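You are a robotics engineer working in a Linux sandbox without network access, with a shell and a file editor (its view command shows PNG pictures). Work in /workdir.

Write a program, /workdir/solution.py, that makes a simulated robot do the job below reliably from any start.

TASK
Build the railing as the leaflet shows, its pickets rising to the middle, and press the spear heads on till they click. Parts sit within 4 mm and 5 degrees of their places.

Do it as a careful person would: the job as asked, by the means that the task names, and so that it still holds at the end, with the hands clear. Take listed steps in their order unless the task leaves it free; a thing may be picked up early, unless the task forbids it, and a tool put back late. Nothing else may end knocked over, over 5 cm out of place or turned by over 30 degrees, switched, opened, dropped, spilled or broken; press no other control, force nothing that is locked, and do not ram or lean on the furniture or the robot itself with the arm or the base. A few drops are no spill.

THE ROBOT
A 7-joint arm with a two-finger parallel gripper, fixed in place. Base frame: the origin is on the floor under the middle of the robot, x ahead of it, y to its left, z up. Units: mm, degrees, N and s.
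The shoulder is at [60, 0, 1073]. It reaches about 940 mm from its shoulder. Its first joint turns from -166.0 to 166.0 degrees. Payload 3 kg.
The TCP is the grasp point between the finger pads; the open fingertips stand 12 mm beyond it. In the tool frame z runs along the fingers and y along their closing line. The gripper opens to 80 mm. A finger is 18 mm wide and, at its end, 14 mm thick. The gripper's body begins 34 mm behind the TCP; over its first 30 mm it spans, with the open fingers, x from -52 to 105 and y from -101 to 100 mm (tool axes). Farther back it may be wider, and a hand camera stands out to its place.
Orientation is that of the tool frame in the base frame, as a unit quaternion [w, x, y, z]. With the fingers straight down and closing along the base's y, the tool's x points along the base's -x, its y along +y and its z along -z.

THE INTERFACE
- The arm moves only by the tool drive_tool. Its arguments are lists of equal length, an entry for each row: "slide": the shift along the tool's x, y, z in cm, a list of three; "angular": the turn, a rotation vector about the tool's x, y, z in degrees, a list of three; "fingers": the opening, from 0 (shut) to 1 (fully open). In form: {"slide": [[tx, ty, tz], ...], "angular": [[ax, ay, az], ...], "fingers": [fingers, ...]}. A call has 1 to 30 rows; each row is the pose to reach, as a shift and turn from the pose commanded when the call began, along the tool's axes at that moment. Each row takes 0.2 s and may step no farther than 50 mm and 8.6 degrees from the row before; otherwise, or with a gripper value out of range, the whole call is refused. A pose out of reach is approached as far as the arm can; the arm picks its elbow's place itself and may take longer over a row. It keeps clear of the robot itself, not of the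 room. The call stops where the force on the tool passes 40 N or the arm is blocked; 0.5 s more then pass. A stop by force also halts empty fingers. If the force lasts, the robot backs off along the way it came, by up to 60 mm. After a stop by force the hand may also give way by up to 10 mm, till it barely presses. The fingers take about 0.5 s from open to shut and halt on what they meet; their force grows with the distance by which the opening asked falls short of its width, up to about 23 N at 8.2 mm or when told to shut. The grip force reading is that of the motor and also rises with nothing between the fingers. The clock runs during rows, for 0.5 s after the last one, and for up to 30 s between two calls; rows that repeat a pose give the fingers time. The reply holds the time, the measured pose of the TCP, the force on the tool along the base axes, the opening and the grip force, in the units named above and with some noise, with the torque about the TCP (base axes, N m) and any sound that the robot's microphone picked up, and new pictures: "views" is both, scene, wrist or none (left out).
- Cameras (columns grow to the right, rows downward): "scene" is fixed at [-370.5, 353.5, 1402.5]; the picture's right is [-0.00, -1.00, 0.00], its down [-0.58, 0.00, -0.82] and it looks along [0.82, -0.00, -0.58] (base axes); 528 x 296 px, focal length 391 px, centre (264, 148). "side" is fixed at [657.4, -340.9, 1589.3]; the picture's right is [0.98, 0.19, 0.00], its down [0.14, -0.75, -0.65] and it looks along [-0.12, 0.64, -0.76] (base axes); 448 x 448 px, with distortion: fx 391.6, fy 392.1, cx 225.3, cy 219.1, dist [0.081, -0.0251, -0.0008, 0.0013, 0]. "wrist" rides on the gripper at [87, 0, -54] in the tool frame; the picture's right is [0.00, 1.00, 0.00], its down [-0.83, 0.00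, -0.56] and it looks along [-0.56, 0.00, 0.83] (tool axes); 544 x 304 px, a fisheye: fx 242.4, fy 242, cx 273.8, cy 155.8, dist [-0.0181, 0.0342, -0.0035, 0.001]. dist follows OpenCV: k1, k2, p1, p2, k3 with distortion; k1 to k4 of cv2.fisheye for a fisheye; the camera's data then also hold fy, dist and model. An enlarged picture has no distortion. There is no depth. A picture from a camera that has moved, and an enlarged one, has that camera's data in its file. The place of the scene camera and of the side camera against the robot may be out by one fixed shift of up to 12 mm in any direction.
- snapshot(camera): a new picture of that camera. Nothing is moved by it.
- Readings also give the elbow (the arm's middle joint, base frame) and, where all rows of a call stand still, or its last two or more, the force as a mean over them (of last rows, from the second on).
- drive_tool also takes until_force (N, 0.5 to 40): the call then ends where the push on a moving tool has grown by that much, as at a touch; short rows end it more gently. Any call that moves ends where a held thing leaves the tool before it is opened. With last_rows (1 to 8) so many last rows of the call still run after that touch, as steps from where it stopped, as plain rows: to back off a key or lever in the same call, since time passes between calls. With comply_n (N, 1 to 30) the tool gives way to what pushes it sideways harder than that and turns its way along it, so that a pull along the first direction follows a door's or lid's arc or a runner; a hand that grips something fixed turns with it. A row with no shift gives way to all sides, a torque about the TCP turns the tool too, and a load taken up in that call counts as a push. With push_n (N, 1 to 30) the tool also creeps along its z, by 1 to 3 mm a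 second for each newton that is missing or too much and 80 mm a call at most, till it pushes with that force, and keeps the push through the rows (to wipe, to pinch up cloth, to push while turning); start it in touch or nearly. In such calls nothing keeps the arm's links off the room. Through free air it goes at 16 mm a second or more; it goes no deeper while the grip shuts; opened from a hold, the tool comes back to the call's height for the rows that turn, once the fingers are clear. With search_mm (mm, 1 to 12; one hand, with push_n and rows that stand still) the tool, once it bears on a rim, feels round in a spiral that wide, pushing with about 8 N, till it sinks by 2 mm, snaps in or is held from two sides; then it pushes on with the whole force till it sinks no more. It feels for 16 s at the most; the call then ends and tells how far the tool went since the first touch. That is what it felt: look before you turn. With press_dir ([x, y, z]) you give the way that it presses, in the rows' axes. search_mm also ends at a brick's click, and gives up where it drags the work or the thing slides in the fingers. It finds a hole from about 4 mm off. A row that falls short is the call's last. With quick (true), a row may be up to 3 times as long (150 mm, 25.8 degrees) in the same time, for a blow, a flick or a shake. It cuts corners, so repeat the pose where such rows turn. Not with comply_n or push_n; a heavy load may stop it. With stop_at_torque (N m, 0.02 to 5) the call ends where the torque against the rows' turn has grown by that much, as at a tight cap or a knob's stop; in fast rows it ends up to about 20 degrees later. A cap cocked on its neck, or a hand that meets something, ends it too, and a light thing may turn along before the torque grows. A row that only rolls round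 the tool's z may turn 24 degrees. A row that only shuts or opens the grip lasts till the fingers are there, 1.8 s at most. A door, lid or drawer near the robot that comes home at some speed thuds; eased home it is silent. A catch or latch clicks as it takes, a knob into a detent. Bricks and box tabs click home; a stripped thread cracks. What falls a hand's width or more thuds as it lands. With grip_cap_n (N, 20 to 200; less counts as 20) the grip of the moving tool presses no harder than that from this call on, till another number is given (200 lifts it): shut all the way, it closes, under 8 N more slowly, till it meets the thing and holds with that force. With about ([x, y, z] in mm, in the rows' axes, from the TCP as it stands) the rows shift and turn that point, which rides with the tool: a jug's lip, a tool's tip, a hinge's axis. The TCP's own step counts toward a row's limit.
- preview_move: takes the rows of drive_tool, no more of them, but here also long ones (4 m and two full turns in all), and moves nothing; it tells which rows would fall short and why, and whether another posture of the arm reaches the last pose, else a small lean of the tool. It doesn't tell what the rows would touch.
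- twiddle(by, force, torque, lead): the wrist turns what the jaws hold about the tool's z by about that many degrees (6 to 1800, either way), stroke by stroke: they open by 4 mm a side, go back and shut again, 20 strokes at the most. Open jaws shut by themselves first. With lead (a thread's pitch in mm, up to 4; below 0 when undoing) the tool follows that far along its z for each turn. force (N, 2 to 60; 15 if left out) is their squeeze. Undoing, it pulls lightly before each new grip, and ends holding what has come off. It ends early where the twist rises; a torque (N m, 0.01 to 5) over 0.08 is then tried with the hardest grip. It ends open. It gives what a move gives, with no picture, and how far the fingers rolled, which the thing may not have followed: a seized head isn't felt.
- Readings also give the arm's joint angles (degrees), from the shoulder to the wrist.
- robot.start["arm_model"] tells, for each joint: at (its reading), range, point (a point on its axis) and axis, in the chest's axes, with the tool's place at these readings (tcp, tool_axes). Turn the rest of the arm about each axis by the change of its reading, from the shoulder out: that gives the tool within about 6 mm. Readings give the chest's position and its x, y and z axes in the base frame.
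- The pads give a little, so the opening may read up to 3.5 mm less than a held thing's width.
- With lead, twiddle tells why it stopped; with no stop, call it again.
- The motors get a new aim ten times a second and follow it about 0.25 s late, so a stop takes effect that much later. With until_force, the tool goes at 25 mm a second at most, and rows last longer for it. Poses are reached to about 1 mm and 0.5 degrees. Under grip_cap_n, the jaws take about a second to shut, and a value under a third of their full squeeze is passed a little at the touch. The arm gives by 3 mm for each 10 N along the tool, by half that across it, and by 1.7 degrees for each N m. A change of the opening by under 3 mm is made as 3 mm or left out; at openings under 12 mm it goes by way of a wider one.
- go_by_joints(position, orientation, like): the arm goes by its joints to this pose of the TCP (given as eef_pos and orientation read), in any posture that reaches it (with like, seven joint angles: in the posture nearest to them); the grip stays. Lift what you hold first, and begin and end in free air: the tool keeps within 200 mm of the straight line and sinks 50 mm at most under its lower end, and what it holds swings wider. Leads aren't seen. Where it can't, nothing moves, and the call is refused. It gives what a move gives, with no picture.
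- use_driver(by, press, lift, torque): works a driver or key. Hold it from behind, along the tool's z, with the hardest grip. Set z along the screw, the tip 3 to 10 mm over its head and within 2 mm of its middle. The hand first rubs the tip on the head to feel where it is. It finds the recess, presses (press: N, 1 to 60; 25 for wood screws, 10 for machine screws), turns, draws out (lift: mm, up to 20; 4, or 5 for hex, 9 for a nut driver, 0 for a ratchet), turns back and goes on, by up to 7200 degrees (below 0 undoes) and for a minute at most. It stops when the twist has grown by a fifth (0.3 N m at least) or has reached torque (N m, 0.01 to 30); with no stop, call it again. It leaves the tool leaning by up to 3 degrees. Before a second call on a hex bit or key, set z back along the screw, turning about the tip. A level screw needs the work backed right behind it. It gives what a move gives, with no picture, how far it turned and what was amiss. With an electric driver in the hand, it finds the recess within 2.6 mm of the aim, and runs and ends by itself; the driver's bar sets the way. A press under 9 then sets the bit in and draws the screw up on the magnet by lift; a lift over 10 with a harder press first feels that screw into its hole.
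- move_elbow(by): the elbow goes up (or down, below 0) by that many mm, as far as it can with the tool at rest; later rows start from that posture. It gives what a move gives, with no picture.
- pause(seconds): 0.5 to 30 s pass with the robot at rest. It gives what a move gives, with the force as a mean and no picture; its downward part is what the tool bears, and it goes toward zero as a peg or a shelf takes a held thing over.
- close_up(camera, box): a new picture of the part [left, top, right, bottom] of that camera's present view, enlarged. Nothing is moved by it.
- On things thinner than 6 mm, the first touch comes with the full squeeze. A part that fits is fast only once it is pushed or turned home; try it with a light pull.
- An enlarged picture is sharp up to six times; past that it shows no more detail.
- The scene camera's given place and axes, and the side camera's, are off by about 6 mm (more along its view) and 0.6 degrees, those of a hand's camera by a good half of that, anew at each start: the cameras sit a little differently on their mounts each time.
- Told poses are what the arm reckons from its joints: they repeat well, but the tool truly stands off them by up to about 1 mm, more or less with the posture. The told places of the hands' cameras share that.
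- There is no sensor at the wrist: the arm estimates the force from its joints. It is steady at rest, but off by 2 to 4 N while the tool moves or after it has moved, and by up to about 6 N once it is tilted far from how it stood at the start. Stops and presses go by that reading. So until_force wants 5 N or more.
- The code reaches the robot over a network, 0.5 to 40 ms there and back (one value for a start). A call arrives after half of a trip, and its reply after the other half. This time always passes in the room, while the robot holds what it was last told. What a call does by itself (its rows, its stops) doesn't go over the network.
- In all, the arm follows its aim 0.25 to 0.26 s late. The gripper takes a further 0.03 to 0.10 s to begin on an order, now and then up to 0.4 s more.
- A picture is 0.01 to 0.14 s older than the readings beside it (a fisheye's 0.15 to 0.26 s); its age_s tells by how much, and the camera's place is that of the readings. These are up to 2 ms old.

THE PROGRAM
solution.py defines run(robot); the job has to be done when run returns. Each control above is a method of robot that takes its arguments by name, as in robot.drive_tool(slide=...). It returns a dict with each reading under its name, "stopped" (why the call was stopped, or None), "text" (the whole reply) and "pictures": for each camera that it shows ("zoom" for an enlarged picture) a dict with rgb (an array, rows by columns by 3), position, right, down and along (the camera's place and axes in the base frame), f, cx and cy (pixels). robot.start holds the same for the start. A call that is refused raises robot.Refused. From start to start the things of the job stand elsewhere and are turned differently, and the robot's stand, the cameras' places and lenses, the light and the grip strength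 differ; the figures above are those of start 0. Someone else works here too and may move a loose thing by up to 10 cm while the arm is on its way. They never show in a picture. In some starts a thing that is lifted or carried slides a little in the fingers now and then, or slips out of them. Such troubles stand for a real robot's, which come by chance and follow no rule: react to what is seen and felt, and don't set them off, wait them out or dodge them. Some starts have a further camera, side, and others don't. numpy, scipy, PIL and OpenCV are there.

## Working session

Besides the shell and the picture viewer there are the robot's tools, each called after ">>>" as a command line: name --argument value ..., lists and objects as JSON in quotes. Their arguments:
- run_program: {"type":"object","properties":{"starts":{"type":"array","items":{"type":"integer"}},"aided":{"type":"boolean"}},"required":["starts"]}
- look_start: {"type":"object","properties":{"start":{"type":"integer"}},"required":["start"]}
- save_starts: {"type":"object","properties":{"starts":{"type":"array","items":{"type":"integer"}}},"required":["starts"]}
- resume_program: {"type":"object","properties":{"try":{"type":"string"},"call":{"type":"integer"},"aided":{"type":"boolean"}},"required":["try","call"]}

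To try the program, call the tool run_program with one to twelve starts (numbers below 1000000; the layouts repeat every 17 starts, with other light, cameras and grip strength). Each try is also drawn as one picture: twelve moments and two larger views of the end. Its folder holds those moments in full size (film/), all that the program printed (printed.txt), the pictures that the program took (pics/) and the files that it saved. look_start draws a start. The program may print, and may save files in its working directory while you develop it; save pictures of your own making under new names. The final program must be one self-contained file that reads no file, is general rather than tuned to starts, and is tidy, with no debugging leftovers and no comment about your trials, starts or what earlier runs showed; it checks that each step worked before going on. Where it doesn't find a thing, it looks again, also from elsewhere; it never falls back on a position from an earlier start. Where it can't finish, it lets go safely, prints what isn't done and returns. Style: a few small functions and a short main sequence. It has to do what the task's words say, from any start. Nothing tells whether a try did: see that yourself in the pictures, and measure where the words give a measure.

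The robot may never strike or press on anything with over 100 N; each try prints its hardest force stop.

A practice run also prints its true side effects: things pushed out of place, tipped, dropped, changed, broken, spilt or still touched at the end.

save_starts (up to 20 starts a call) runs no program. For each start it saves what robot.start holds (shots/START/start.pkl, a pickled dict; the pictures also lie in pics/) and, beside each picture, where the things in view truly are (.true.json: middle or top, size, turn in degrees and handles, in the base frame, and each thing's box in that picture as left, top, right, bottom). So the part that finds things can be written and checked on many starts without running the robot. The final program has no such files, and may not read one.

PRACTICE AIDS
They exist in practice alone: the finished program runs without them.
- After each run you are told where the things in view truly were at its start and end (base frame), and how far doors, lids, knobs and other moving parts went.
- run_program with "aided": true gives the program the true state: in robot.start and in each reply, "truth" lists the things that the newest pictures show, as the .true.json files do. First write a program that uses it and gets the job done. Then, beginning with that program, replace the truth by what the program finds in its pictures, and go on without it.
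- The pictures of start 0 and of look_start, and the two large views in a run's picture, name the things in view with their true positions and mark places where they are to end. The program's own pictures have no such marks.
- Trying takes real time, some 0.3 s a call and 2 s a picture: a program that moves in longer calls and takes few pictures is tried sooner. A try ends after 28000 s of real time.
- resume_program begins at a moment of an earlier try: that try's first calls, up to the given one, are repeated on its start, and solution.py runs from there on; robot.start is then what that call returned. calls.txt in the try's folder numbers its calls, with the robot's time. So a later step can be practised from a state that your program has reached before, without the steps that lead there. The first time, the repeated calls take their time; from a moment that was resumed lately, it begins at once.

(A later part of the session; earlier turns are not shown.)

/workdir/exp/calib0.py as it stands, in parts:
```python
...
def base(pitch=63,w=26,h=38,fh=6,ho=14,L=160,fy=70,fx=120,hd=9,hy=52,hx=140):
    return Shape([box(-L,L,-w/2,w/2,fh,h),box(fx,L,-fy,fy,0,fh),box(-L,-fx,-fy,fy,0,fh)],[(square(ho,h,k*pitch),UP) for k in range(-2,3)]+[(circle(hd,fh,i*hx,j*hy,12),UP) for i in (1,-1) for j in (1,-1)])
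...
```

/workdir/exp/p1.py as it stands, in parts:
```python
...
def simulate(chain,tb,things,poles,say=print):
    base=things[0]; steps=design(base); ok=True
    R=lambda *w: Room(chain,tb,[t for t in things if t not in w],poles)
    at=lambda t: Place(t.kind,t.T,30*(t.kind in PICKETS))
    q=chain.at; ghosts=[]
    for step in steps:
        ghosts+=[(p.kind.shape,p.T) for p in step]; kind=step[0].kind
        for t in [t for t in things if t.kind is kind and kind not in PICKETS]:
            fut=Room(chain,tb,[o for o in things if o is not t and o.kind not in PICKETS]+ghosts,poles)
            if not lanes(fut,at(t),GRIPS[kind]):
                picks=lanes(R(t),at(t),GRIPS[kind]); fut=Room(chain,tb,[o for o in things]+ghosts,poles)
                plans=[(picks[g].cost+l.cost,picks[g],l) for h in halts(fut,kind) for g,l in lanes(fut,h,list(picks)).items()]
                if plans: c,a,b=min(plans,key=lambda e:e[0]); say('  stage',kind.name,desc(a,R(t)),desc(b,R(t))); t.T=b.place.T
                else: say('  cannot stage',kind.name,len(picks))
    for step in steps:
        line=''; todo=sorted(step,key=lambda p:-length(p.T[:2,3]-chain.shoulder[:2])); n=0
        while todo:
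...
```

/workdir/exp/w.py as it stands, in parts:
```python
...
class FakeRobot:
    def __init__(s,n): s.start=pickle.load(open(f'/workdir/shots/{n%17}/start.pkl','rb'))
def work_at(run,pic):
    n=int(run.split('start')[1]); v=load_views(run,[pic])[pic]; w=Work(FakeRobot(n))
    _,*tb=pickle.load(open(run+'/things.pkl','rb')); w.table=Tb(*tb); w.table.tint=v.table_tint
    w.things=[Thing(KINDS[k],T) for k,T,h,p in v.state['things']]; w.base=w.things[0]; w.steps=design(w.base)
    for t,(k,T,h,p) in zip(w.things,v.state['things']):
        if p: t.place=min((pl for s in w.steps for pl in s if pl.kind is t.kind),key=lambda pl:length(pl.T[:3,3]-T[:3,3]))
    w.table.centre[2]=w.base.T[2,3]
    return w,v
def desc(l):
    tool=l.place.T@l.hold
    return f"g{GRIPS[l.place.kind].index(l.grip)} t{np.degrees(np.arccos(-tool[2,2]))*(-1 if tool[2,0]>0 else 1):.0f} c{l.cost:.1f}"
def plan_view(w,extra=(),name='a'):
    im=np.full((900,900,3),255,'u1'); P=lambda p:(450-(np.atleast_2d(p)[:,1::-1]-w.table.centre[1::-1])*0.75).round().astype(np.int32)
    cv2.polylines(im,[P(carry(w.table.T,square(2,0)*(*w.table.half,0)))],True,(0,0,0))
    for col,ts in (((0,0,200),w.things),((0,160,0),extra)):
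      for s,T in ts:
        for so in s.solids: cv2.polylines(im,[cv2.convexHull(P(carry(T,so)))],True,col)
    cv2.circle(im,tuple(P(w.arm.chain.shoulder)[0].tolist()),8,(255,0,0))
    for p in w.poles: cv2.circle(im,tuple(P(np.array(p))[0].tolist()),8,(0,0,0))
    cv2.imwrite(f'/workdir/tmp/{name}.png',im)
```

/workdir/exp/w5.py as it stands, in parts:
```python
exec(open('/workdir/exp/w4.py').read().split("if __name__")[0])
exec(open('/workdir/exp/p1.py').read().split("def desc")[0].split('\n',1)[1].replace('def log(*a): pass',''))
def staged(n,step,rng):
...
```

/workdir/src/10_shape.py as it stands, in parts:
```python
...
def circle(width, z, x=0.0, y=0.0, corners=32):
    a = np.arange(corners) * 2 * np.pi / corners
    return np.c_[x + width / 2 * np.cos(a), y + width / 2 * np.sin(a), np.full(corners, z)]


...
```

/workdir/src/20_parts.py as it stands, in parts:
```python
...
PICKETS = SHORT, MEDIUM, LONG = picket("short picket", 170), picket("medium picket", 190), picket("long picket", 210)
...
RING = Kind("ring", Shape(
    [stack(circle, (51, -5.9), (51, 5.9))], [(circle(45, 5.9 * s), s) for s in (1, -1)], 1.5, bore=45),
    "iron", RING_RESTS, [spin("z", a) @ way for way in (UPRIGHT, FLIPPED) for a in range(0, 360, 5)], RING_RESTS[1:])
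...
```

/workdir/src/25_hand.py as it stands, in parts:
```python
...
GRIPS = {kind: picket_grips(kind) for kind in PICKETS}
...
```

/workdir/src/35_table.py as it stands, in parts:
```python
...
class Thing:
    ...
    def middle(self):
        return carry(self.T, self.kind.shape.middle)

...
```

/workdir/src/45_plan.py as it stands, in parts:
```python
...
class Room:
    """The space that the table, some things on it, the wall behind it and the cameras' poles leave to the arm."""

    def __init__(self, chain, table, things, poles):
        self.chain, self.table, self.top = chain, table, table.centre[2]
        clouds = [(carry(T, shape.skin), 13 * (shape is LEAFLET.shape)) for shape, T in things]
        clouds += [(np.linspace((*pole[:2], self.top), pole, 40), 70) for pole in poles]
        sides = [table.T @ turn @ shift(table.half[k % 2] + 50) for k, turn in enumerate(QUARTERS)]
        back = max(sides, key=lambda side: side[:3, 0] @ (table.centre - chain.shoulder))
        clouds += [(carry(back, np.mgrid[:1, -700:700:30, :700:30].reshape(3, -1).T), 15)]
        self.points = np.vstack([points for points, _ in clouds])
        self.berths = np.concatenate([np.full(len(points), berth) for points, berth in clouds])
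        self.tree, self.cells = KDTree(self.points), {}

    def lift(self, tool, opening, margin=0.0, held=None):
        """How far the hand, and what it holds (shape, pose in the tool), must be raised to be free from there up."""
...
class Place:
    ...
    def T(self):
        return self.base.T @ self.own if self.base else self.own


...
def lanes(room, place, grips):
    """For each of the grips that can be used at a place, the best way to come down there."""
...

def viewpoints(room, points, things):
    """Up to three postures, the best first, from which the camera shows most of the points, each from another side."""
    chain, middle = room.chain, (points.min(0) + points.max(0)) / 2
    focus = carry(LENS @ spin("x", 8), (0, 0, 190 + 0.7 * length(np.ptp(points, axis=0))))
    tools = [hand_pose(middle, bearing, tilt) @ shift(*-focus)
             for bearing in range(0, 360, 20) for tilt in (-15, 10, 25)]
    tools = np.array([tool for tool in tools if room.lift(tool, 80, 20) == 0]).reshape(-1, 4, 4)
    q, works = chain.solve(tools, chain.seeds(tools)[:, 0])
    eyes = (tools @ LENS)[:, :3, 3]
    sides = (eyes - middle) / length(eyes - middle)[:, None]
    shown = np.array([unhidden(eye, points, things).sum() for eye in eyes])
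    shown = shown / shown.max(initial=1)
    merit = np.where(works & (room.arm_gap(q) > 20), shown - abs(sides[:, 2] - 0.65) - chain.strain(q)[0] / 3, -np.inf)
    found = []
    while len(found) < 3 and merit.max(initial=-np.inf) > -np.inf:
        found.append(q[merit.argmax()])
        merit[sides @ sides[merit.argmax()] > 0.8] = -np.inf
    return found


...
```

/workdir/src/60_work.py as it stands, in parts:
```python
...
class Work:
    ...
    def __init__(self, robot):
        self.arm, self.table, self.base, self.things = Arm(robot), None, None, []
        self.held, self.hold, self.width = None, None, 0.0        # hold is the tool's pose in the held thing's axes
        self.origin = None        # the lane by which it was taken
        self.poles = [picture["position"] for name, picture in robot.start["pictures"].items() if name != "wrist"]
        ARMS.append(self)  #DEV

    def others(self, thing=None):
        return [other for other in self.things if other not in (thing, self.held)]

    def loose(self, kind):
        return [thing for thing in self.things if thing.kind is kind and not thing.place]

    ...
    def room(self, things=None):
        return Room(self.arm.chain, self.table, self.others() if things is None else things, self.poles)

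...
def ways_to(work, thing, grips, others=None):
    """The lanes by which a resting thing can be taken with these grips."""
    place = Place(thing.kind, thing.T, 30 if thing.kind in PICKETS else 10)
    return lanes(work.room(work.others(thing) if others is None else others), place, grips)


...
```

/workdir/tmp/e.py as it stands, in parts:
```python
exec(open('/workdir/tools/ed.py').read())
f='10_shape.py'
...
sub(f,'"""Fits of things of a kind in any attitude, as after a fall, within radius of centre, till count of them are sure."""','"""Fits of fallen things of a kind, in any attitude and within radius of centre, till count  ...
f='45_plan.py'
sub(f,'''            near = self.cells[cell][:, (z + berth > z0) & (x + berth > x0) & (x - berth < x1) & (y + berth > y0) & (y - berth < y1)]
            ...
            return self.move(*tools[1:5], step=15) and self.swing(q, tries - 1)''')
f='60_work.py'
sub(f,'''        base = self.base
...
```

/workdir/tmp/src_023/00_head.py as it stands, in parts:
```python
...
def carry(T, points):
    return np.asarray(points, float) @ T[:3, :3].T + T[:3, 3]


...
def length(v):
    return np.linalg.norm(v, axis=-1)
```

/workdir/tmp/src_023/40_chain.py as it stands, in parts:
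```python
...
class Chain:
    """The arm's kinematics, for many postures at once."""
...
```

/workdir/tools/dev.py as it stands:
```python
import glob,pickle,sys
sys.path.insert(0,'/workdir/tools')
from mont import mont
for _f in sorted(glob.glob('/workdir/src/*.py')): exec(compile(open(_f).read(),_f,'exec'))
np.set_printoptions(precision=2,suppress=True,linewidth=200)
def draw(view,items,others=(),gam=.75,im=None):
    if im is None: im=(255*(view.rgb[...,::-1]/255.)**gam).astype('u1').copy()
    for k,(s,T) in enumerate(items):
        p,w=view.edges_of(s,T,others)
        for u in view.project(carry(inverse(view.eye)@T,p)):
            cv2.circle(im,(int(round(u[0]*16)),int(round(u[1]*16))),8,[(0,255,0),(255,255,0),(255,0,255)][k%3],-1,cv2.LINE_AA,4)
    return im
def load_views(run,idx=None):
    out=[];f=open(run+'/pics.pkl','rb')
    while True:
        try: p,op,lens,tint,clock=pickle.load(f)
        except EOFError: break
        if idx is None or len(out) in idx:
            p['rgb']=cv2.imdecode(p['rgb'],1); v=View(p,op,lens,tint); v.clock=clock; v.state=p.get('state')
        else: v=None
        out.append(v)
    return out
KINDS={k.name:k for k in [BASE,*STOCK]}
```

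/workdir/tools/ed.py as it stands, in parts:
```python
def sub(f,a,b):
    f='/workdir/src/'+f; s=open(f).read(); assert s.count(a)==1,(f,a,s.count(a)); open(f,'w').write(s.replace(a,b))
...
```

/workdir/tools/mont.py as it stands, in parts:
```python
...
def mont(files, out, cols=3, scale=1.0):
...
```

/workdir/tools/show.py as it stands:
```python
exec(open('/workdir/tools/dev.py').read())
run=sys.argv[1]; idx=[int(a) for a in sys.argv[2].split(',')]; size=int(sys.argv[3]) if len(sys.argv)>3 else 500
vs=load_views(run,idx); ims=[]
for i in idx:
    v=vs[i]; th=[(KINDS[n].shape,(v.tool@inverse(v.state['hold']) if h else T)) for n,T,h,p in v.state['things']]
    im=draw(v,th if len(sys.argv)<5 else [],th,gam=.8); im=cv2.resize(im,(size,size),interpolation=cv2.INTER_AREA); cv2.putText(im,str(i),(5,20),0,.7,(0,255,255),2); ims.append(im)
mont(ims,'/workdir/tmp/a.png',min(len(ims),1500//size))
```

```bash
cd /workdir && export OMP_NUM_THREADS=1 OPENBLAS_NUM_THREADS=1 && sed -i "s#f'/workdir/shots/{n%17}/start.pkl'#f'/workdir/shots/{n if glob.glob(f\"/workdir/shots/{n}\") else n%17}/start.pkl'#" exp/w.py && cat > exp/q1.py <<'EOF'
exec(open('/workdir/exp/w.py').read())
import json
for n in (0,9,101,103,105,109,111,17,18,19,1,2,1002,50011):
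    st=pickle.load(open(f'shots/{n}/start.pkl','rb')); tr=json.load(open(f'shots/{n}/pics/000_scene.true.json')); tr=tr if isinstance(tr,list) else tr.get('things',tr)
    print(n,n%17,st['chest position'],Chain(st).shoulder,[t['centre'] for t in tr if 'long' in t['name']], list(st['pictures']))
w,v=work_at('runs/033_start111',12)
plan_view(w)
for t in w.things:
    if t.kind in PICKETS:
        L=ways_to(w,t,GRIPS[t.kind]); print(t.kind.name,t.middle,length(t.middle[:2]-w.arm.chain.shoulder[:2]),[desc(l) for l in L.values()])
for p in w.steps[0]:
    L=lanes(w.room([t for t in w.things if not t.place]),p,GRIPS[p.kind]); print(p.own[0,3],[desc(l) for l in L.values()])
EOF
python exp/q1.py
```

```text
0 0 [-0.1, -0.1, 1073.0] [  59.9   -0.1 1073. ] [[219.0, 665.0, 850.0]] ['scene', 'wrist', 'side']
9 9 [0.1, 0.1, 1073.0] [  60.1    0.1 1073. ] [[630.0, 643.0, 850.0]] ['scene', 'wrist', 'side']
101 16 [-0.1, -0.1, 1073.1] [  59.9   -0.1 1073.1] [[702.0, 453.0, 850.0]] ['scene', 'wrist', 'side']
103 1 [0.0, -0.0, 1072.9] [  60.     0.  1072.9] [[250.0, 777.0, 850.0]] ['scene', 'wrist', 'side']
105 3 [-0.1, 0.0, 1073.0] [  59.9    0.  1073. ] [[155.0, 772.0, 850.0]] ['scene', 'wrist', 'side']
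109 7 [-0.0, -0.0, 1073.2] [  60.     0.  1073.2] [[272.0, 790.0, 850.0]] ['scene', 'wrist', 'side']
111 9 [-0.0, 0.0, 1073.2] [  60.      0.02 1073.2 ] [[629.0, 643.0, 850.0]] ['scene', 'wrist', 'side']
17 0 [0.2, -0.0, 1073.0] [  60.2    0.  1073. ] [[219.0, 665.0, 850.0]] ['scene', 'wrist', 'side']
18 1 [0.0, 0.1, 1073.0] [  60.     0.1 1073. ] [[250.0, 777.0, 850.0]] ['scene', 'wrist', 'side']
19 2 [-0.1, 0.0, 1072.9] [  59.9    0.  1072.9] [[231.0, 750.0, 850.0]] ['scene', 'wrist', 'side']
1 1 [0.2, 0.1, 1073.1] [  60.2    0.1 1073.1] [[250.0, 777.0, 850.0]] ['scene', 'wrist', 'side']
2 2 [0.1, -0.1, 1073.1] [  60.1   -0.1 1073.1] [[231.0, 750.0, 850.0]] ['scene', 'wrist', 'side']
1002 16 [-0.0, 0.0, 1072.9] [  60.      0.02 1072.9 ] [[702.0, 453.0, 850.0]] ['scene', 'wrist', 'side']
50011 14 [0.0, -0.1, 1073.0] [  60.    -0.1 1073. ] [[79.0, 674.0, 850.0]] ['scene', 'wrist', 'side']
short picket [614.56 602.64 829.07] 818.9535163279281 []
short picket [576.9  290.86 907.1 ] 593.1073074551495 ['g31 t65 c2.7', 'g23 t65 c2.7', 'g19 t65 c2.7', 'g20 t-90 c2.6', 'g32 t-90 c2.7', 'g11 t62 c1.7', 'g28 t-90 c2.7', 'g24 t-90 c2.6', 'g27 t65 c2.7', 'g25 t90 c2.6', 'g21 t90 c2.6', 'g16 t-75 c1.7', 'g14 t-90 c1.6', 'g9 t50 c0.9', 'g8 t40 c0.9', 'g13 t75 c1.7', 'g15 t90 c1.6', 'g5 t30 c0.2', 'g3 t20 c0.2', 'g7 t-40 c0.9', 'g0 t0 c0.1', 'g2 t-10 c0.1', 'g4 t-20 c0.1', 'g6 t-30 c0.2', 'g1 t10 c0.1']
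long picket [629.39 642.48 849.08] 858.4578023064108 []
medium picket [599.73 563.47 839.08] 780.2415888267493 ['g9 t50 c1.4', 'g8 t40 c1.3', 'g6 t-30 c0.5', 'g0 t-0 c0.5', 'g5 t30 c0.3', 'g1 t10 c0.2', 'g3 t20 c0.2']
medium picket [570.15 484.81 839.08] 703.7531686479232 ['g27 t65 c3.4', 'g25 t90 c4.3', 'g21 t90 c4.0', 'g23 t65 c3.3', 'g19 t65 c3.3', 'g13 t75 c2.6', 'g11 t62 c2.3', 'g24 t-90 c2.7', 'g20 t-90 c2.7', 'g16 t-75 c1.8', 'g9 t50 c1.1', 'g7 t-40 c0.9', 'g8 t40 c1.0', 'g6 t-30 c0.3', 'g3 t20 c0.2', 'g4 t-20 c0.2', 'g1 t10 c0.1', 'g2 t-10 c0.2', 'g0 t-0 c0.1', 'g5 t30 c0.3']
-128.0 ['g23 t65 c2.8', 'g19 t65 c2.7', 'g24 t-90 c2.8', 'g20 t-90 c2.7', 'g11 t62 c2.0', 'g8 t40 c0.9', 'g9 t50 c0.9', 'g16 t-75 c1.7', 'g7 t-40 c0.9', 'g6 t-30 c0.2', 'g3 t20 c0.2', 'g5 t30 c0.2', 'g1 t10 c0.1', 'g4 t-20 c0.2', 'g2 t-10 c0.1', 'g0 t0 c0.1']
-64.0 ['g28 t-90 c3.7', 'g27 t65 c3.1', 'g23 t65 c2.7', 'g19 t65 c2.7', 'g24 t-90 c2.7', 'g14 t-90 c2.7', 'g21 t90 c2.7', 'g20 t-90 c2.7', 'g11 t62 c1.8', 'g9 t50 c0.9', 'g8 t40 c0.9', 'g16 t-75 c1.7', 'g7 t-40 c0.8', 'g3 t20 c0.2', 'g6 t-30 c0.2', 'g5 t30 c0.2', 'g1 t10 c0.1', 'g4 t-20 c0.2', 'g0 t0 c0.1', 'g2 t-10 c0.1']
0.0 ['g20 t-90 c2.7', 'g24 t-90 c2.7', 'g28 t-90 c3.2', 'g11 t62 c1.8', 'g31 t65 c3.2', 'g27 t65 c3.1', 'g19 t65 c2.7', 'g23 t65 c2.7', 'g25 t90 c2.8', 'g21 t90 c2.7', 'g16 t-75 c1.7', 'g14 t-90 c1.9', 'g13 t75 c1.8', 'g9 t50 c0.9', 'g8 t40 c0.9', 'g7 t-40 c0.9', 'g1 t10 c0.2', 'g0 t0 c0.1', 'g6 t-30 c0.2', 'g5 t30 c0.2', 'g4 t-20 c0.2', 'g3 t20 c0.2', 'g2 t-10 c0.1']
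64.0 ['g23 t65 c2.7', 'g28 t-90 c3.2', 'g24 t-90 c2.7', 'g20 t-90 c2.7', 'g11 t62 c1.8', 'g19 t65 c2.7', 'g21 t90 c2.7', 'g9 t50 c1.0', 'g16 t-75 c1.7', 'g14 t-90 c1.9', 'g3 t20 c0.2', 'g1 t10 c0.2', 'g7 t-40 c0.9', 'g8 t40 c0.9', 'g0 t0 c0.5', 'g2 t-10 c0.4', 'g6 t-30 c0.3', 'g4 t-20 c0.3', 'g5 t30 c0.3']
128.0 ['g23 t65 c3.1', 'g24 t-90 c3.0', 'g20 t-90 c3.0', 'g11 t62 c2.2', 'g19 t65 c3.1', 'g21 t90 c3.1', 'g14 t-90 c2.2', 'g16 t-75 c2.1']
```

View /workdir/tmp/a.png

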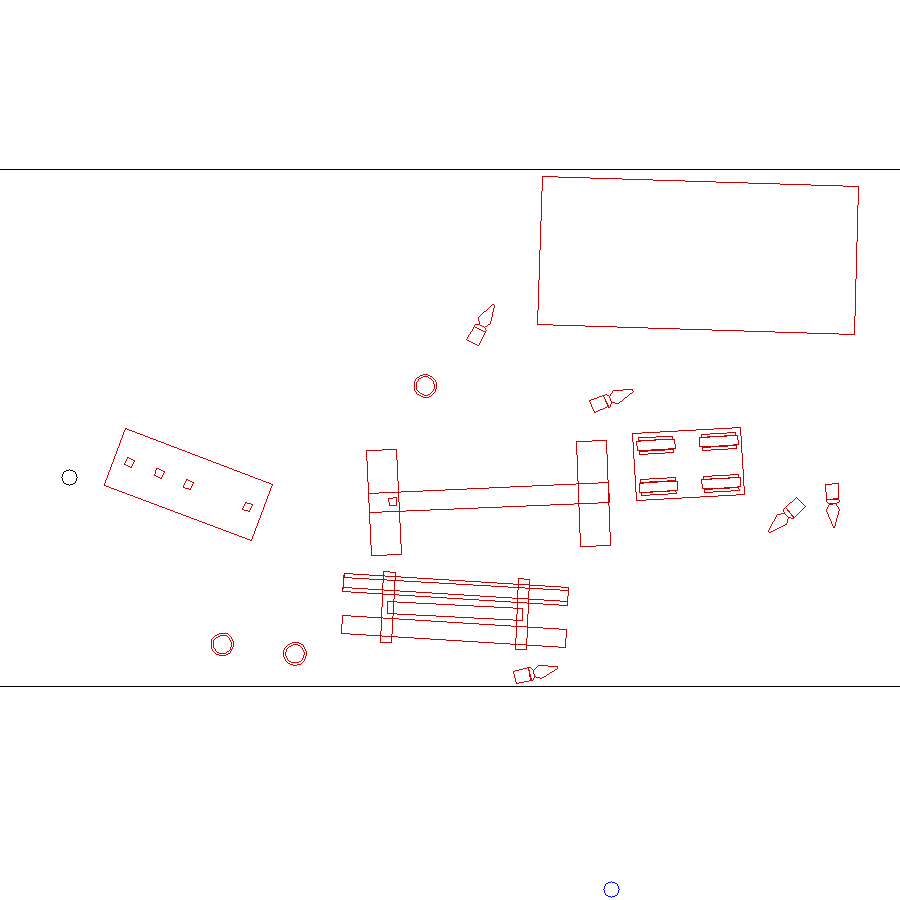

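```bash
cd /workdir && python - <<'EOF'
import pickle,glob,cv2,numpy as np,sys
sys.path.insert(0,'tools'); from mont import mont
ims=[]
for d in sorted(glob.glob('shots/*'),key=lambda d:int(d.split('/')[1])):
    st=pickle.load(open(d+'/start.pkl','rb')); P=st['pictures']
    print(d,{k:np.round(p['position']).tolist() for k,p in P.items() if k!='wrist'})
for n in (111,9,101,103,105,109):
    st=pickle.load(open(f'shots/{n}/start.pkl','rb')); P=st['pictures']; c=P['scene']; im=cv2.resize(c['rgb'][...,::-1],None,fx=1.4,fy=1.4).copy()
    if 'side' in P:
        e=np.array(P['side']['position'])
        for z in np.arange(740,e[2],40):
            r=np.array([e[0],e[1],z])-c['position']; d=r@c['along']
            if d>0: cv2.circle(im,(int(1.4*(c['cx']+c['f']*(r@c['right'])/d)),int(1.4*(c['cy']+c['f']*(r@c['down'])/d))),2,(0,255,0),-1)
    ims.append(cv2.resize(im,(740,415)))
mont(ims,'tmp/a.png',2)
EOF
```

```text
shots/0 {'scene': [-370.0, 354.0, 1402.0], 'side': [657.0, -341.0, 1589.0]}
shots/1 {'scene': [551.0, -644.0, 2256.0], 'side': [552.0, -238.0, 1615.0]}
shots/2 {'scene': [618.0, -139.0, 1672.0], 'side': [746.0, -622.0, 2231.0]}
shots/3 {'scene': [-694.0, 911.0, 1561.0], 'side': [885.0, -210.0, 1392.0]}
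shots/4 {'scene': [-179.0, 514.0, 1632.0], 'side': [-671.0, 581.0, 2194.0]}
shots/5 {'scene': [722.0, -384.0, 1408.0], 'side': [879.0, -1014.0, 1783.0]}
shots/6 {'scene': [498.0, -260.0, 1616.0], 'side': [551.0, -697.0, 2226.0]}
shots/7 {'scene': [326.0, -728.0, 1611.0], 'side': [273.0, -1494.0, 2079.0]}
shots/8 {'scene': [471.0, -344.0, 1616.0], 'side': [1032.0, -709.0, 2124.0]}
shots/9 {'scene': [253.0, -511.0, 1488.0], 'side': [633.0, 932.0, 1488.0]}
shots/10 {'scene': [6.0, 805.0, 1899.0], 'side': [818.0, -662.0, 1591.0]}
shots/11 {'scene': [-247.0, 579.0, 1420.0], 'side': [647.0, -176.0, 1658.0]}
shots/12 {'scene': [-404.0, 468.0, 1883.0], 'side': [24.0, 968.0, 2008.0]}
shots/13 {'scene': [846.0, -259.0, 1628.0], 'side': [666.0, -782.0, 2256.0]}
shots/14 {'scene': [-266.0, 408.0, 1552.0], 'side': [899.0, -774.0, 2051.0]}
shots/15 {'scene': [281.0, -586.0, 1546.0], 'side': [246.0, 560.0, 1547.0]}
shots/16 {'scene': [357.0, -667.0, 1639.0], 'side': [880.0, 998.0, 1880.0]}
shots/17 {'scene': [827.0, -377.0, 1464.0], 'side': [668.0, -1494.0, 2173.0]}
shots/18 {'scene': [746.0, -152.0, 1696.0], 'side': [1000.0, -761.0, 2107.0]}
shots/19 {'scene': [-310.0, 502.0, 1603.0], 'side': [699.0, -182.0, 1626.0]}
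shots/101 {'scene': [158.0, -1077.0, 1600.0], 'side': [-126.0, -1810.0, 2038.0]}
shots/103 {'scene': [-91.0, 576.0, 1634.0], 'side': [855.0, -178.0, 1619.0]}
shots/105 {'scene': [-387.0, 506.0, 1551.0], 'side': [-952.0, 578.0, 2039.0]}
shots/109 {'scene': [-438.0, 674.0, 1888.0], 'side': [-1335.0, 984.0, 2152.0]}
shots/111 {'scene': [181.0, -513.0, 1974.0], 'side': [610.0, 722.0, 1707.0]}
shots/1002 {'scene': [66.0, -688.0, 1422.0], 'side': [115.0, 810.0, 1423.0]}
shots/50011 {'scene': [-281.0, 493.0, 1526.0], 'side': [-853.0, 569.0, 2005.0]}
```

View /workdir/tmp/a.png

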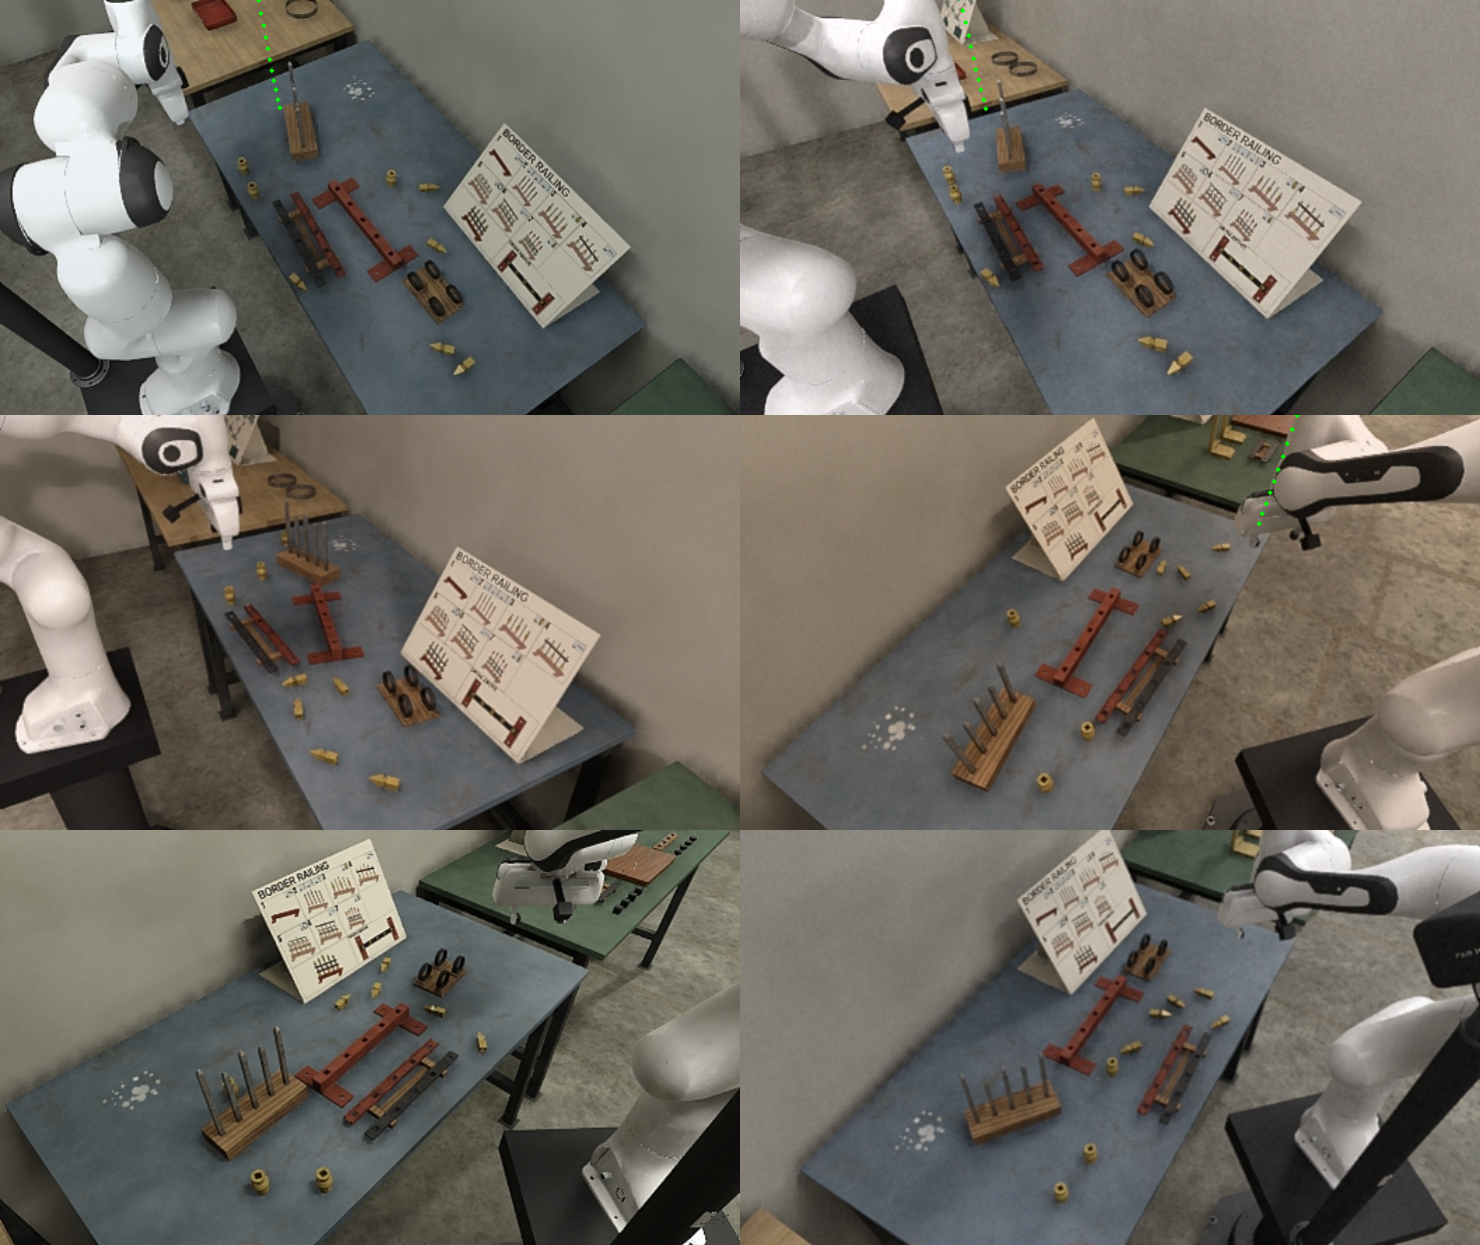

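```bash
cd /workdir && python - <<'EOF'
import pickle,glob,cv2,numpy as np,sys
sys.path.insert(0,'tools'); from mont import mont
ims=[]
for n in (0,2,3,4,6,10,12,14,16,19,109,105):
    st=pickle.load(open(f'shots/{n}/start.pkl','rb')); P=st['pictures']; c=P['side']; k=372/c['rgb'].shape[0]; im=cv2.resize(c['rgb'][...,::-1],None,fx=k,fy=k).copy()
    e=np.array(P['scene']['position'])
    for z in np.arange(0,e[2],40):
        r=np.array([e[0],e[1],z])-c['position']; d=r@c['along']
        if d>0: cv2.circle(im,(int(k*(c['cx']+c['f']*(r@c['right'])/d)),int(k*(c['cy']+c['f']*(r@c['down'])/d))),2,(0,255,0),-1)
    cv2.putText(im,str(n),(5,20),0,.7,(0,255,255),2)
    o=np.zeros((372,500,3),'u1'); w=min(500,im.shape[1]); x=(im.shape[1]-w)//2; o[:,:w]=im[:372,x:x+w]; cv2.putText(o,str(n),(5,20),0,.7,(0,255,255),2); ims.append(o)
mont(ims,'tmp/a.png',3)
EOF
```

```text
(no output)
```

View /workdir/tmp/a.png

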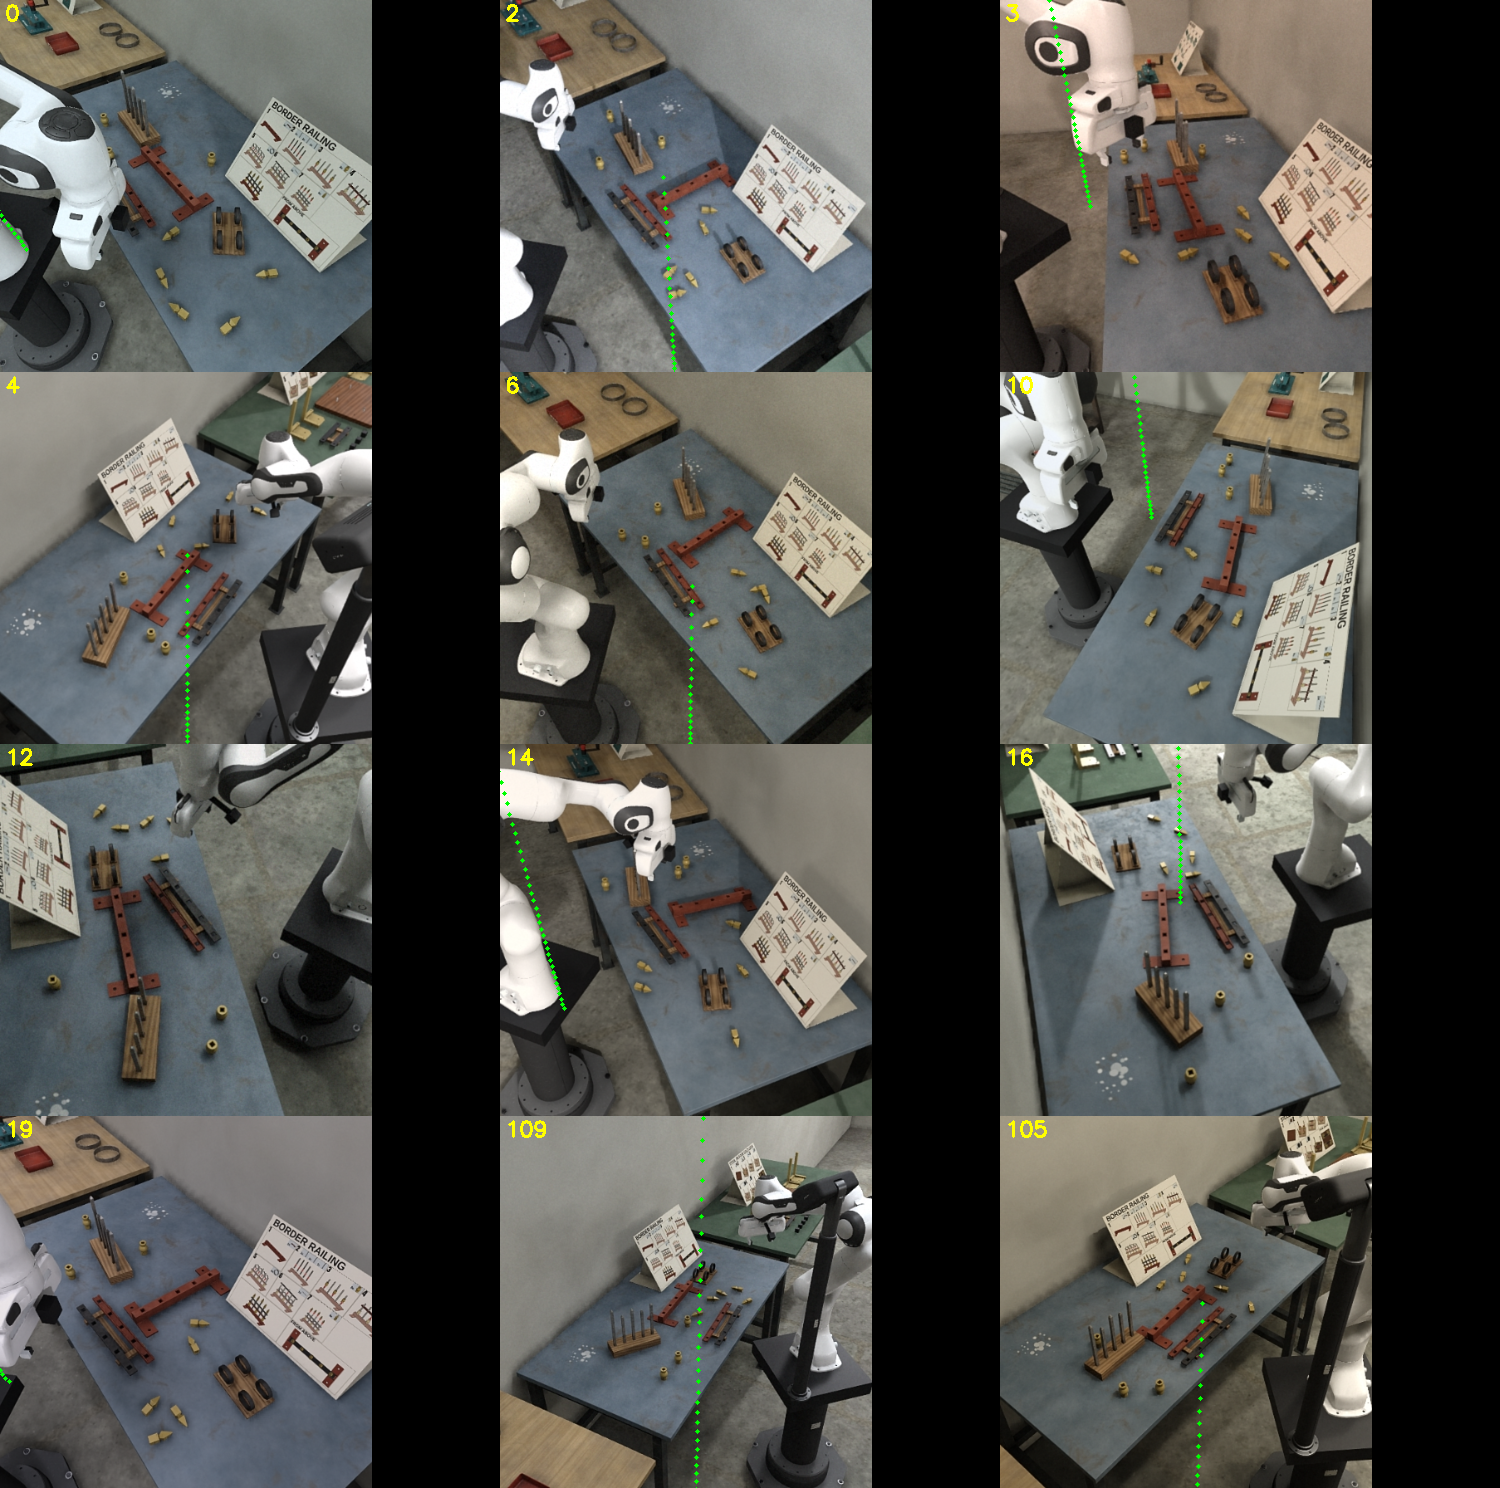

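```bash
cd /workdir && python - <<'EOF'
exec(open('tools/ed.py').read())
sub('45_plan.py','''"""The space that the table, some things on it, the wall behind it and the cameras' poles leave to the arm."""''','''"""The space that the table, some things on it and the wall behind it leave to the arm."""''')
sub('45_plan.py','things, poles):','things):')
sub('45_plan.py','''        clouds += [(np.linspace((*pole[:2], self.top), pole, 40), 70) for pole in poles]\n''','')
sub('60_work.py','''        self.poles = [picture["position"] for name, picture in robot.start["pictures"].items() if name != "wrist"]\n''','')
sub('60_work.py',', self.poles)',')')
s=open('exp/w.py').read(); s=s.replace("    for p in w.poles: cv2.circle(im,tuple(P(np.array(p))[0].tolist()),8,(0,0,0))\n",""); open('exp/w.py','w').write(s)
s=open('exp/p1.py').read(); s=s.replace("],poles)","])").replace("+ghosts,poles)","+ghosts)"); open('exp/p1.py','w').write(s)
EOF
grep -n pole src/*.py; awk '/INJECT/{f=1} f' runs/033_start109/log.txt | grep -v "   mv" | cut -c1-170 | head -120
```

```text
INJECT groove
   pic 55 f 1041.2
  base 0.65 [-0.52 -0.   -0.01 -0.   -0.    0.01]
  sits ring 0.81 [ 0.36  0.26 -0.14 -0.03 -0.5   0.  ] share 0.06 
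   pic 56 f 1143.6
  base 0.89 [-0.69 -0.35  0.01  0.   -0.    0.05]
  sits ring 0.07 [ 0.61 -0.11 -1.11  0.46  0.02 -0.01] share 0.12 
   pic 57 f 1160.3
  base 0.97 [-1.15  0.29  0.07 -0.    0.    0.01]
  sits ring 0.12 [ 0.84 -1.28 -1.1   1.37 -0.86  0.01] share 0.1 
   pic 58 f 1166.8
  base 0.93 [-0.45  0.71  0.01 -0.   -0.    0.03]
  sits ring 0.03 [ 0.69 -0.26  0.67  0.49 -0.15 -0.01] share 0.05 
TROUBLE a ring does not sit in its place
   pic 59 f 405.5
   pic 60 f 405.5
   pic 61 f 405.5
   pic 62 f 405.5
   pic 63 f 405.5
   pic 64 f 405.5
   pic 65 f 405.5
   pic 66 f 405.5
   pic 67 f 405.5
  base 0.82 [-0.29 -0.1   0.21  0.   -0.    0.11]
  sits ring 0.18 [-0.71 -3.37  1.15  2.59  0.37 -0.1 ] share 0.22 
  sits ring 0.15 [ 1.63 -3.34  0.06 -2.58  2.21 -0.04] share 0.12 
  sits ring 0.08 [-1.19 -3.3   0.51 -2.72 -0.39 -0.03] share 0.03 
  sits ring 0.07 [-1.07 -1.7   0.45 -2.16 -3.74  0.12] share 0.04 
slots [0.03 0.02 0.02 0.02 0.03] []
find ring 1 [0.54 0.38 0.47 0.45 0.42 0.48 0.57 0.41]
askew ring [0.54 0.38 0.47 0.45 0.42 0.48 0.57 0.41 0.44 0.34 0.4  0.46 0.37 0.46 0.5  0.06]
  found ring 0.54 False [625.17 443.16 745.08] 0.26 TRUE [-0.8 -0.8 -0.9] tilt 0
things {} z 739.04 cpu 242.38
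   pic 68 f 1071.4
  found close ring [0.88 0.87 0.87 0.77] [624.62 442.68 750.83] 1.61 TRUE [-1.4 -1.3  4.8] tilt 0
transfer ring grip 0 0.1 0.25 tops 65 140.8 goal [-96.    0.  118.2]
   pic 69 f 923.3
  locate ring 0.87 [-0.39  0.07 -0.13  0.   -0.07 -0.  ] TRUE [-0.4  0.  -1.3] tilt 90
   pic 70 f 376.5
  held ring 0.91 [-0.51  0.09  1.91 -0.03 -0.    0.02] TRUE [ 1.1 -1.6  0.5] tilt 90
  base 0.85 [ 0.26  0.26 -0.07  0.    0.   -0.02]
   pic 71 f 416.7
  held ring 0.93 [-0.06 -0.    0.04 -0.01  0.    0.01] TRUE [ 1.4 -2.   1. ] tilt 90
  base 0.95 [-0.28  0.23 -0.13 -0.    0.    0.05]
  lower ring low 11.16 rise 95.8
   pic 72 f 721.7
  groove 0.5 ring -0.66 tilt -0.0 TRUE [ 1.  -1.6  0.8] tilt 90
   pic 73 f 1032.9
  base 0.66 [-0.57 -0.26 -0.01 -0.   -0.    0.03]
  sits ring 0.97 [-0.19  0.77  0.02 -0.06  0.05  0.02] share 0.88 TRUE [-1.2  0.9 -1.1] tilt 90
transfer ring grip 0 0.14 0.25 tops 65 140.8 goal [ 96.    0.  118.2]
   pic 74 f 1134.9
  locate ring 0.88 [ 0.16  0.03 -0.68  0.    0.1  -0.  ] TRUE [-0.9  0.1 -1.3] tilt 90
   pic 75 f 449.4
  held ring 0.97 [-0.47  0.12  2.15 -0.03 -0.    0.03] TRUE [ 0.8 -0.6  1.2] tilt 90
  base 0.8 [-0.18 -0.11 -0.    0.    0.   -0.08]
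   pic 76 f 468.7
  held ring 0.96 [-0.13 -0.01  0.1  -0.01 -0.    0.02] TRUE [ 0.8 -0.8  1.1] tilt 90
  base 0.77 [-0.42 -0.07  0.05 -0.   -0.    0.02]
  lower ring low 11.46 rise 95.8
   pic 77 f 752.1
  groove 0.1 ring -0.32 tilt 0.0 TRUE [ 1.  -0.6  1.8] tilt 90
   pic 78 f 1165.5
  base 0.94 [-0.48  0.08  0.03 -0.   -0.    0.02]
  sits ring 0.89 [-0.47  0.31  0.08 -0.06 -0.02  0.  ] share 0.93 TRUE [-0.3  0.4 -1.5] tilt 90
transfer ring grip 0 0.15 0.59 tops 65 160.8 goal [-32.    0.  118.2]
   pic 79 f 1101.1
  locate ring 0.88 [-0.04  0.05 -0.17 -0.    0.3  -0.  ] TRUE [-1.  -0.  -1.3] tilt 90
   pic 80 f 376.5
  held ring 0.93 [-1.04 -0.06  2.15  0.03 -0.   -0.02] TRUE [ 1.4 -1.   0.9] tilt 90
  base 0.85 [ 0.26  0.13 -0.07  0.    0.   -0.06]
   pic 81 f 414.7
  held ring 0.93 [-0.09 -0.    0.1   0.02  0.   -0.02] TRUE [ 0.9 -1.2  0.2] tilt 90
  base 0.85 [ 0.31  0.31 -0.04  0.    0.   -0.07]
  lower ring low 31.47 rise 115.8
   pic 82 f 852.5
  groove 0.3 ring -0.15 tilt 0.0 TRUE [ 0.8 -0.8  0.1] tilt 90
   pic 83 f 1000.9
  base 0.0 [ 0.  0.  0. -0.  0. -0.]
  sits ring 0.75 [ 1.43  1.08 -0.51  0.16  0.54 -0.06] share 0.74 TRUE [-0.6  0.9 -0.8] tilt 90
TROUBLE no ring is in sight and within reach
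   pic 84 f 405.5
   pic 85 f 405.5
   pic 86 f 405.5
   pic 87 f 405.5
   pic 88 f 405.5
   pic 89 f 405.5
   pic 90 f 405.5
   pic 91 f 405.5
   pic 92 f 405.5
  base 0.85 [-0.06 -0.26  0.56  0.   -0.    0.14]
  sits ring 0.06 [-1.39 -1.67  0.41 -1.91 -0.76 -0.05] share 0.04 TRUE [-44.9  43.1  -3.6] tilt 90
slots [0.02 0.01 0.02 0.02 0.03] []
find ring 1 [0.5  0.58 0.51 0.37 0.57 0.35 0.37 0.5  0.26 0.38]
askew ring [0.45 0.58 0.51 0.38 0.57 0.35 0.37 0.5  0.33 0.38 0.42 0.38 0.54 0.45 0.21 0.45 0.3  0.06]
  found ring 0.58 False [579.04 424.68 764.41] 89.99 TRUE [-47.  -19.3  18.4] tilt 0
things {} z 738.91 cpu 357.24
   pic 93 f 1141.1
   pic 94 f 1152.5
   pic 95 f 1164.2
  found close ring [0.17 0.43 0.58 0.22 0.35 0.34 0.38 0.22 0.24] [603.56 481.37 832.54] 123.69 TRUE [ 63.6  49.4 -26.5] tilt 90
transfer ring grip 6 1.89 3.4 tops 80.42 65 halt [636.16  35.84 764.41]
   pic 96 f 902.3
  locate ring 0.52 [-2.46 -0.67  3.79 -0.18 -0.08 -0.13] TRUE [ 66.3  53.  -26.5] tilt 90
transfer ring grip 8 1.6 3.5 tops 72.86 65 halt [618.48  18.17 764.41]
   pic 97 f 975.5
  locate ring 0.26 [-0.32 -0.85  0.99  0.09  0.03  0.06] TRUE [ 67.6  53.4 -26.5] tilt 90
   pic 98 f 1162.9
  locate ring 0.0 [ 0.05  0.34 -0.27  0.35  0.16  0.26] TRUE [ 65.9  52.9 -26.5] tilt 90
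   pic 99 f 1153.8
  locate ring 0.08 [ 0.46 -0.3  -0.45 -0.1  -0.05 -0.07] TRUE [ 66.3  52.3 -26.5] tilt 90
   pic 100 f 1162.9
  locate ring 0.06 [ 0.1  -1.19  0.6   0.4   0.18  0.29] TRUE [ 67.6  52.8 -26.5] tilt 90
TROUBLE a ring is not where it was
   pic 101 f 405.5
   pic 102 f 405.5
   pic 103 f 405.5
   pic 104 f 405.5
   pic 105 f 405.5
   pic 106 f 405.5
```

```bash
cd /workdir && export OMP_NUM_THREADS=1 OPENBLAS_NUM_THREADS=1 && cat > exp/q2.py <<'EOF'
exec(open('/workdir/exp/w.py').read())
w,v=work_at('runs/033_start109',83)
plan_view(w,name='b')
t=w.loose(RING)[0]; print(carry(inverse(w.base.T),t.middle), length(t.middle[:2]-w.arm.chain.shoulder[:2]), t.T)
room=w.room(w.others(t))
for i,g in enumerate(GRIPS[RING]):
    lows=[room.lift(t.T@h,g.opening) if (t.T@h)[2,2]<0.2 else 999 for h in RING.turns@g.hold]
    print(i,g.width,np.sort(lows)[:4])
print([desc(l) for l in ways_to(w,t,GRIPS[RING]).values()])
EOF
python exp/q2.py; rm -f tmp/a.png; python tools/show.py runs/033_start109 56,57,58,68,93,94 500
```

```text
[-86.59 -64.43  11.95] 717.4717673190621 [[ -0.87  -0.5   -0.02 624.62]
 [  0.5   -0.87  -0.02 442.68]
 [ -0.    -0.03   1.   750.83]
 [  0.     0.     0.     1.  ]]
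0 11.8 [94.96 95.24 95.52 99.57]
1 51 [196.5  196.5  197.89 197.89]
2 51 [196.5  196.5  197.89 197.89]
3 51 [182.64 184.47 184.55 184.66]
4 51 [182.64 184.47 184.55 184.66]
5 51 [159.13 163.99 167.17 168.08]
6 51 [159.13 163.99 167.17 168.08]
7 51 [140.08 141.35 143.97 145.16]
8 51 [140.08 141.35 143.97 145.16]
9 51 [54.13 54.43 54.53 60.77]
10 51 [47.6  47.61 47.67 67.72]
11 51 [81.92 82.11 82.31 83.18]
12 51 [114.59 121.33 127.05 130.94]
13 3 [62.22 67.59 70.8  71.89]
14 3 [52.08 52.91 53.62 53.85]
15 3 [49.18 49.56 49.6  49.95]
16 3 [46.05 46.63 47.09 80.72]
[]
```

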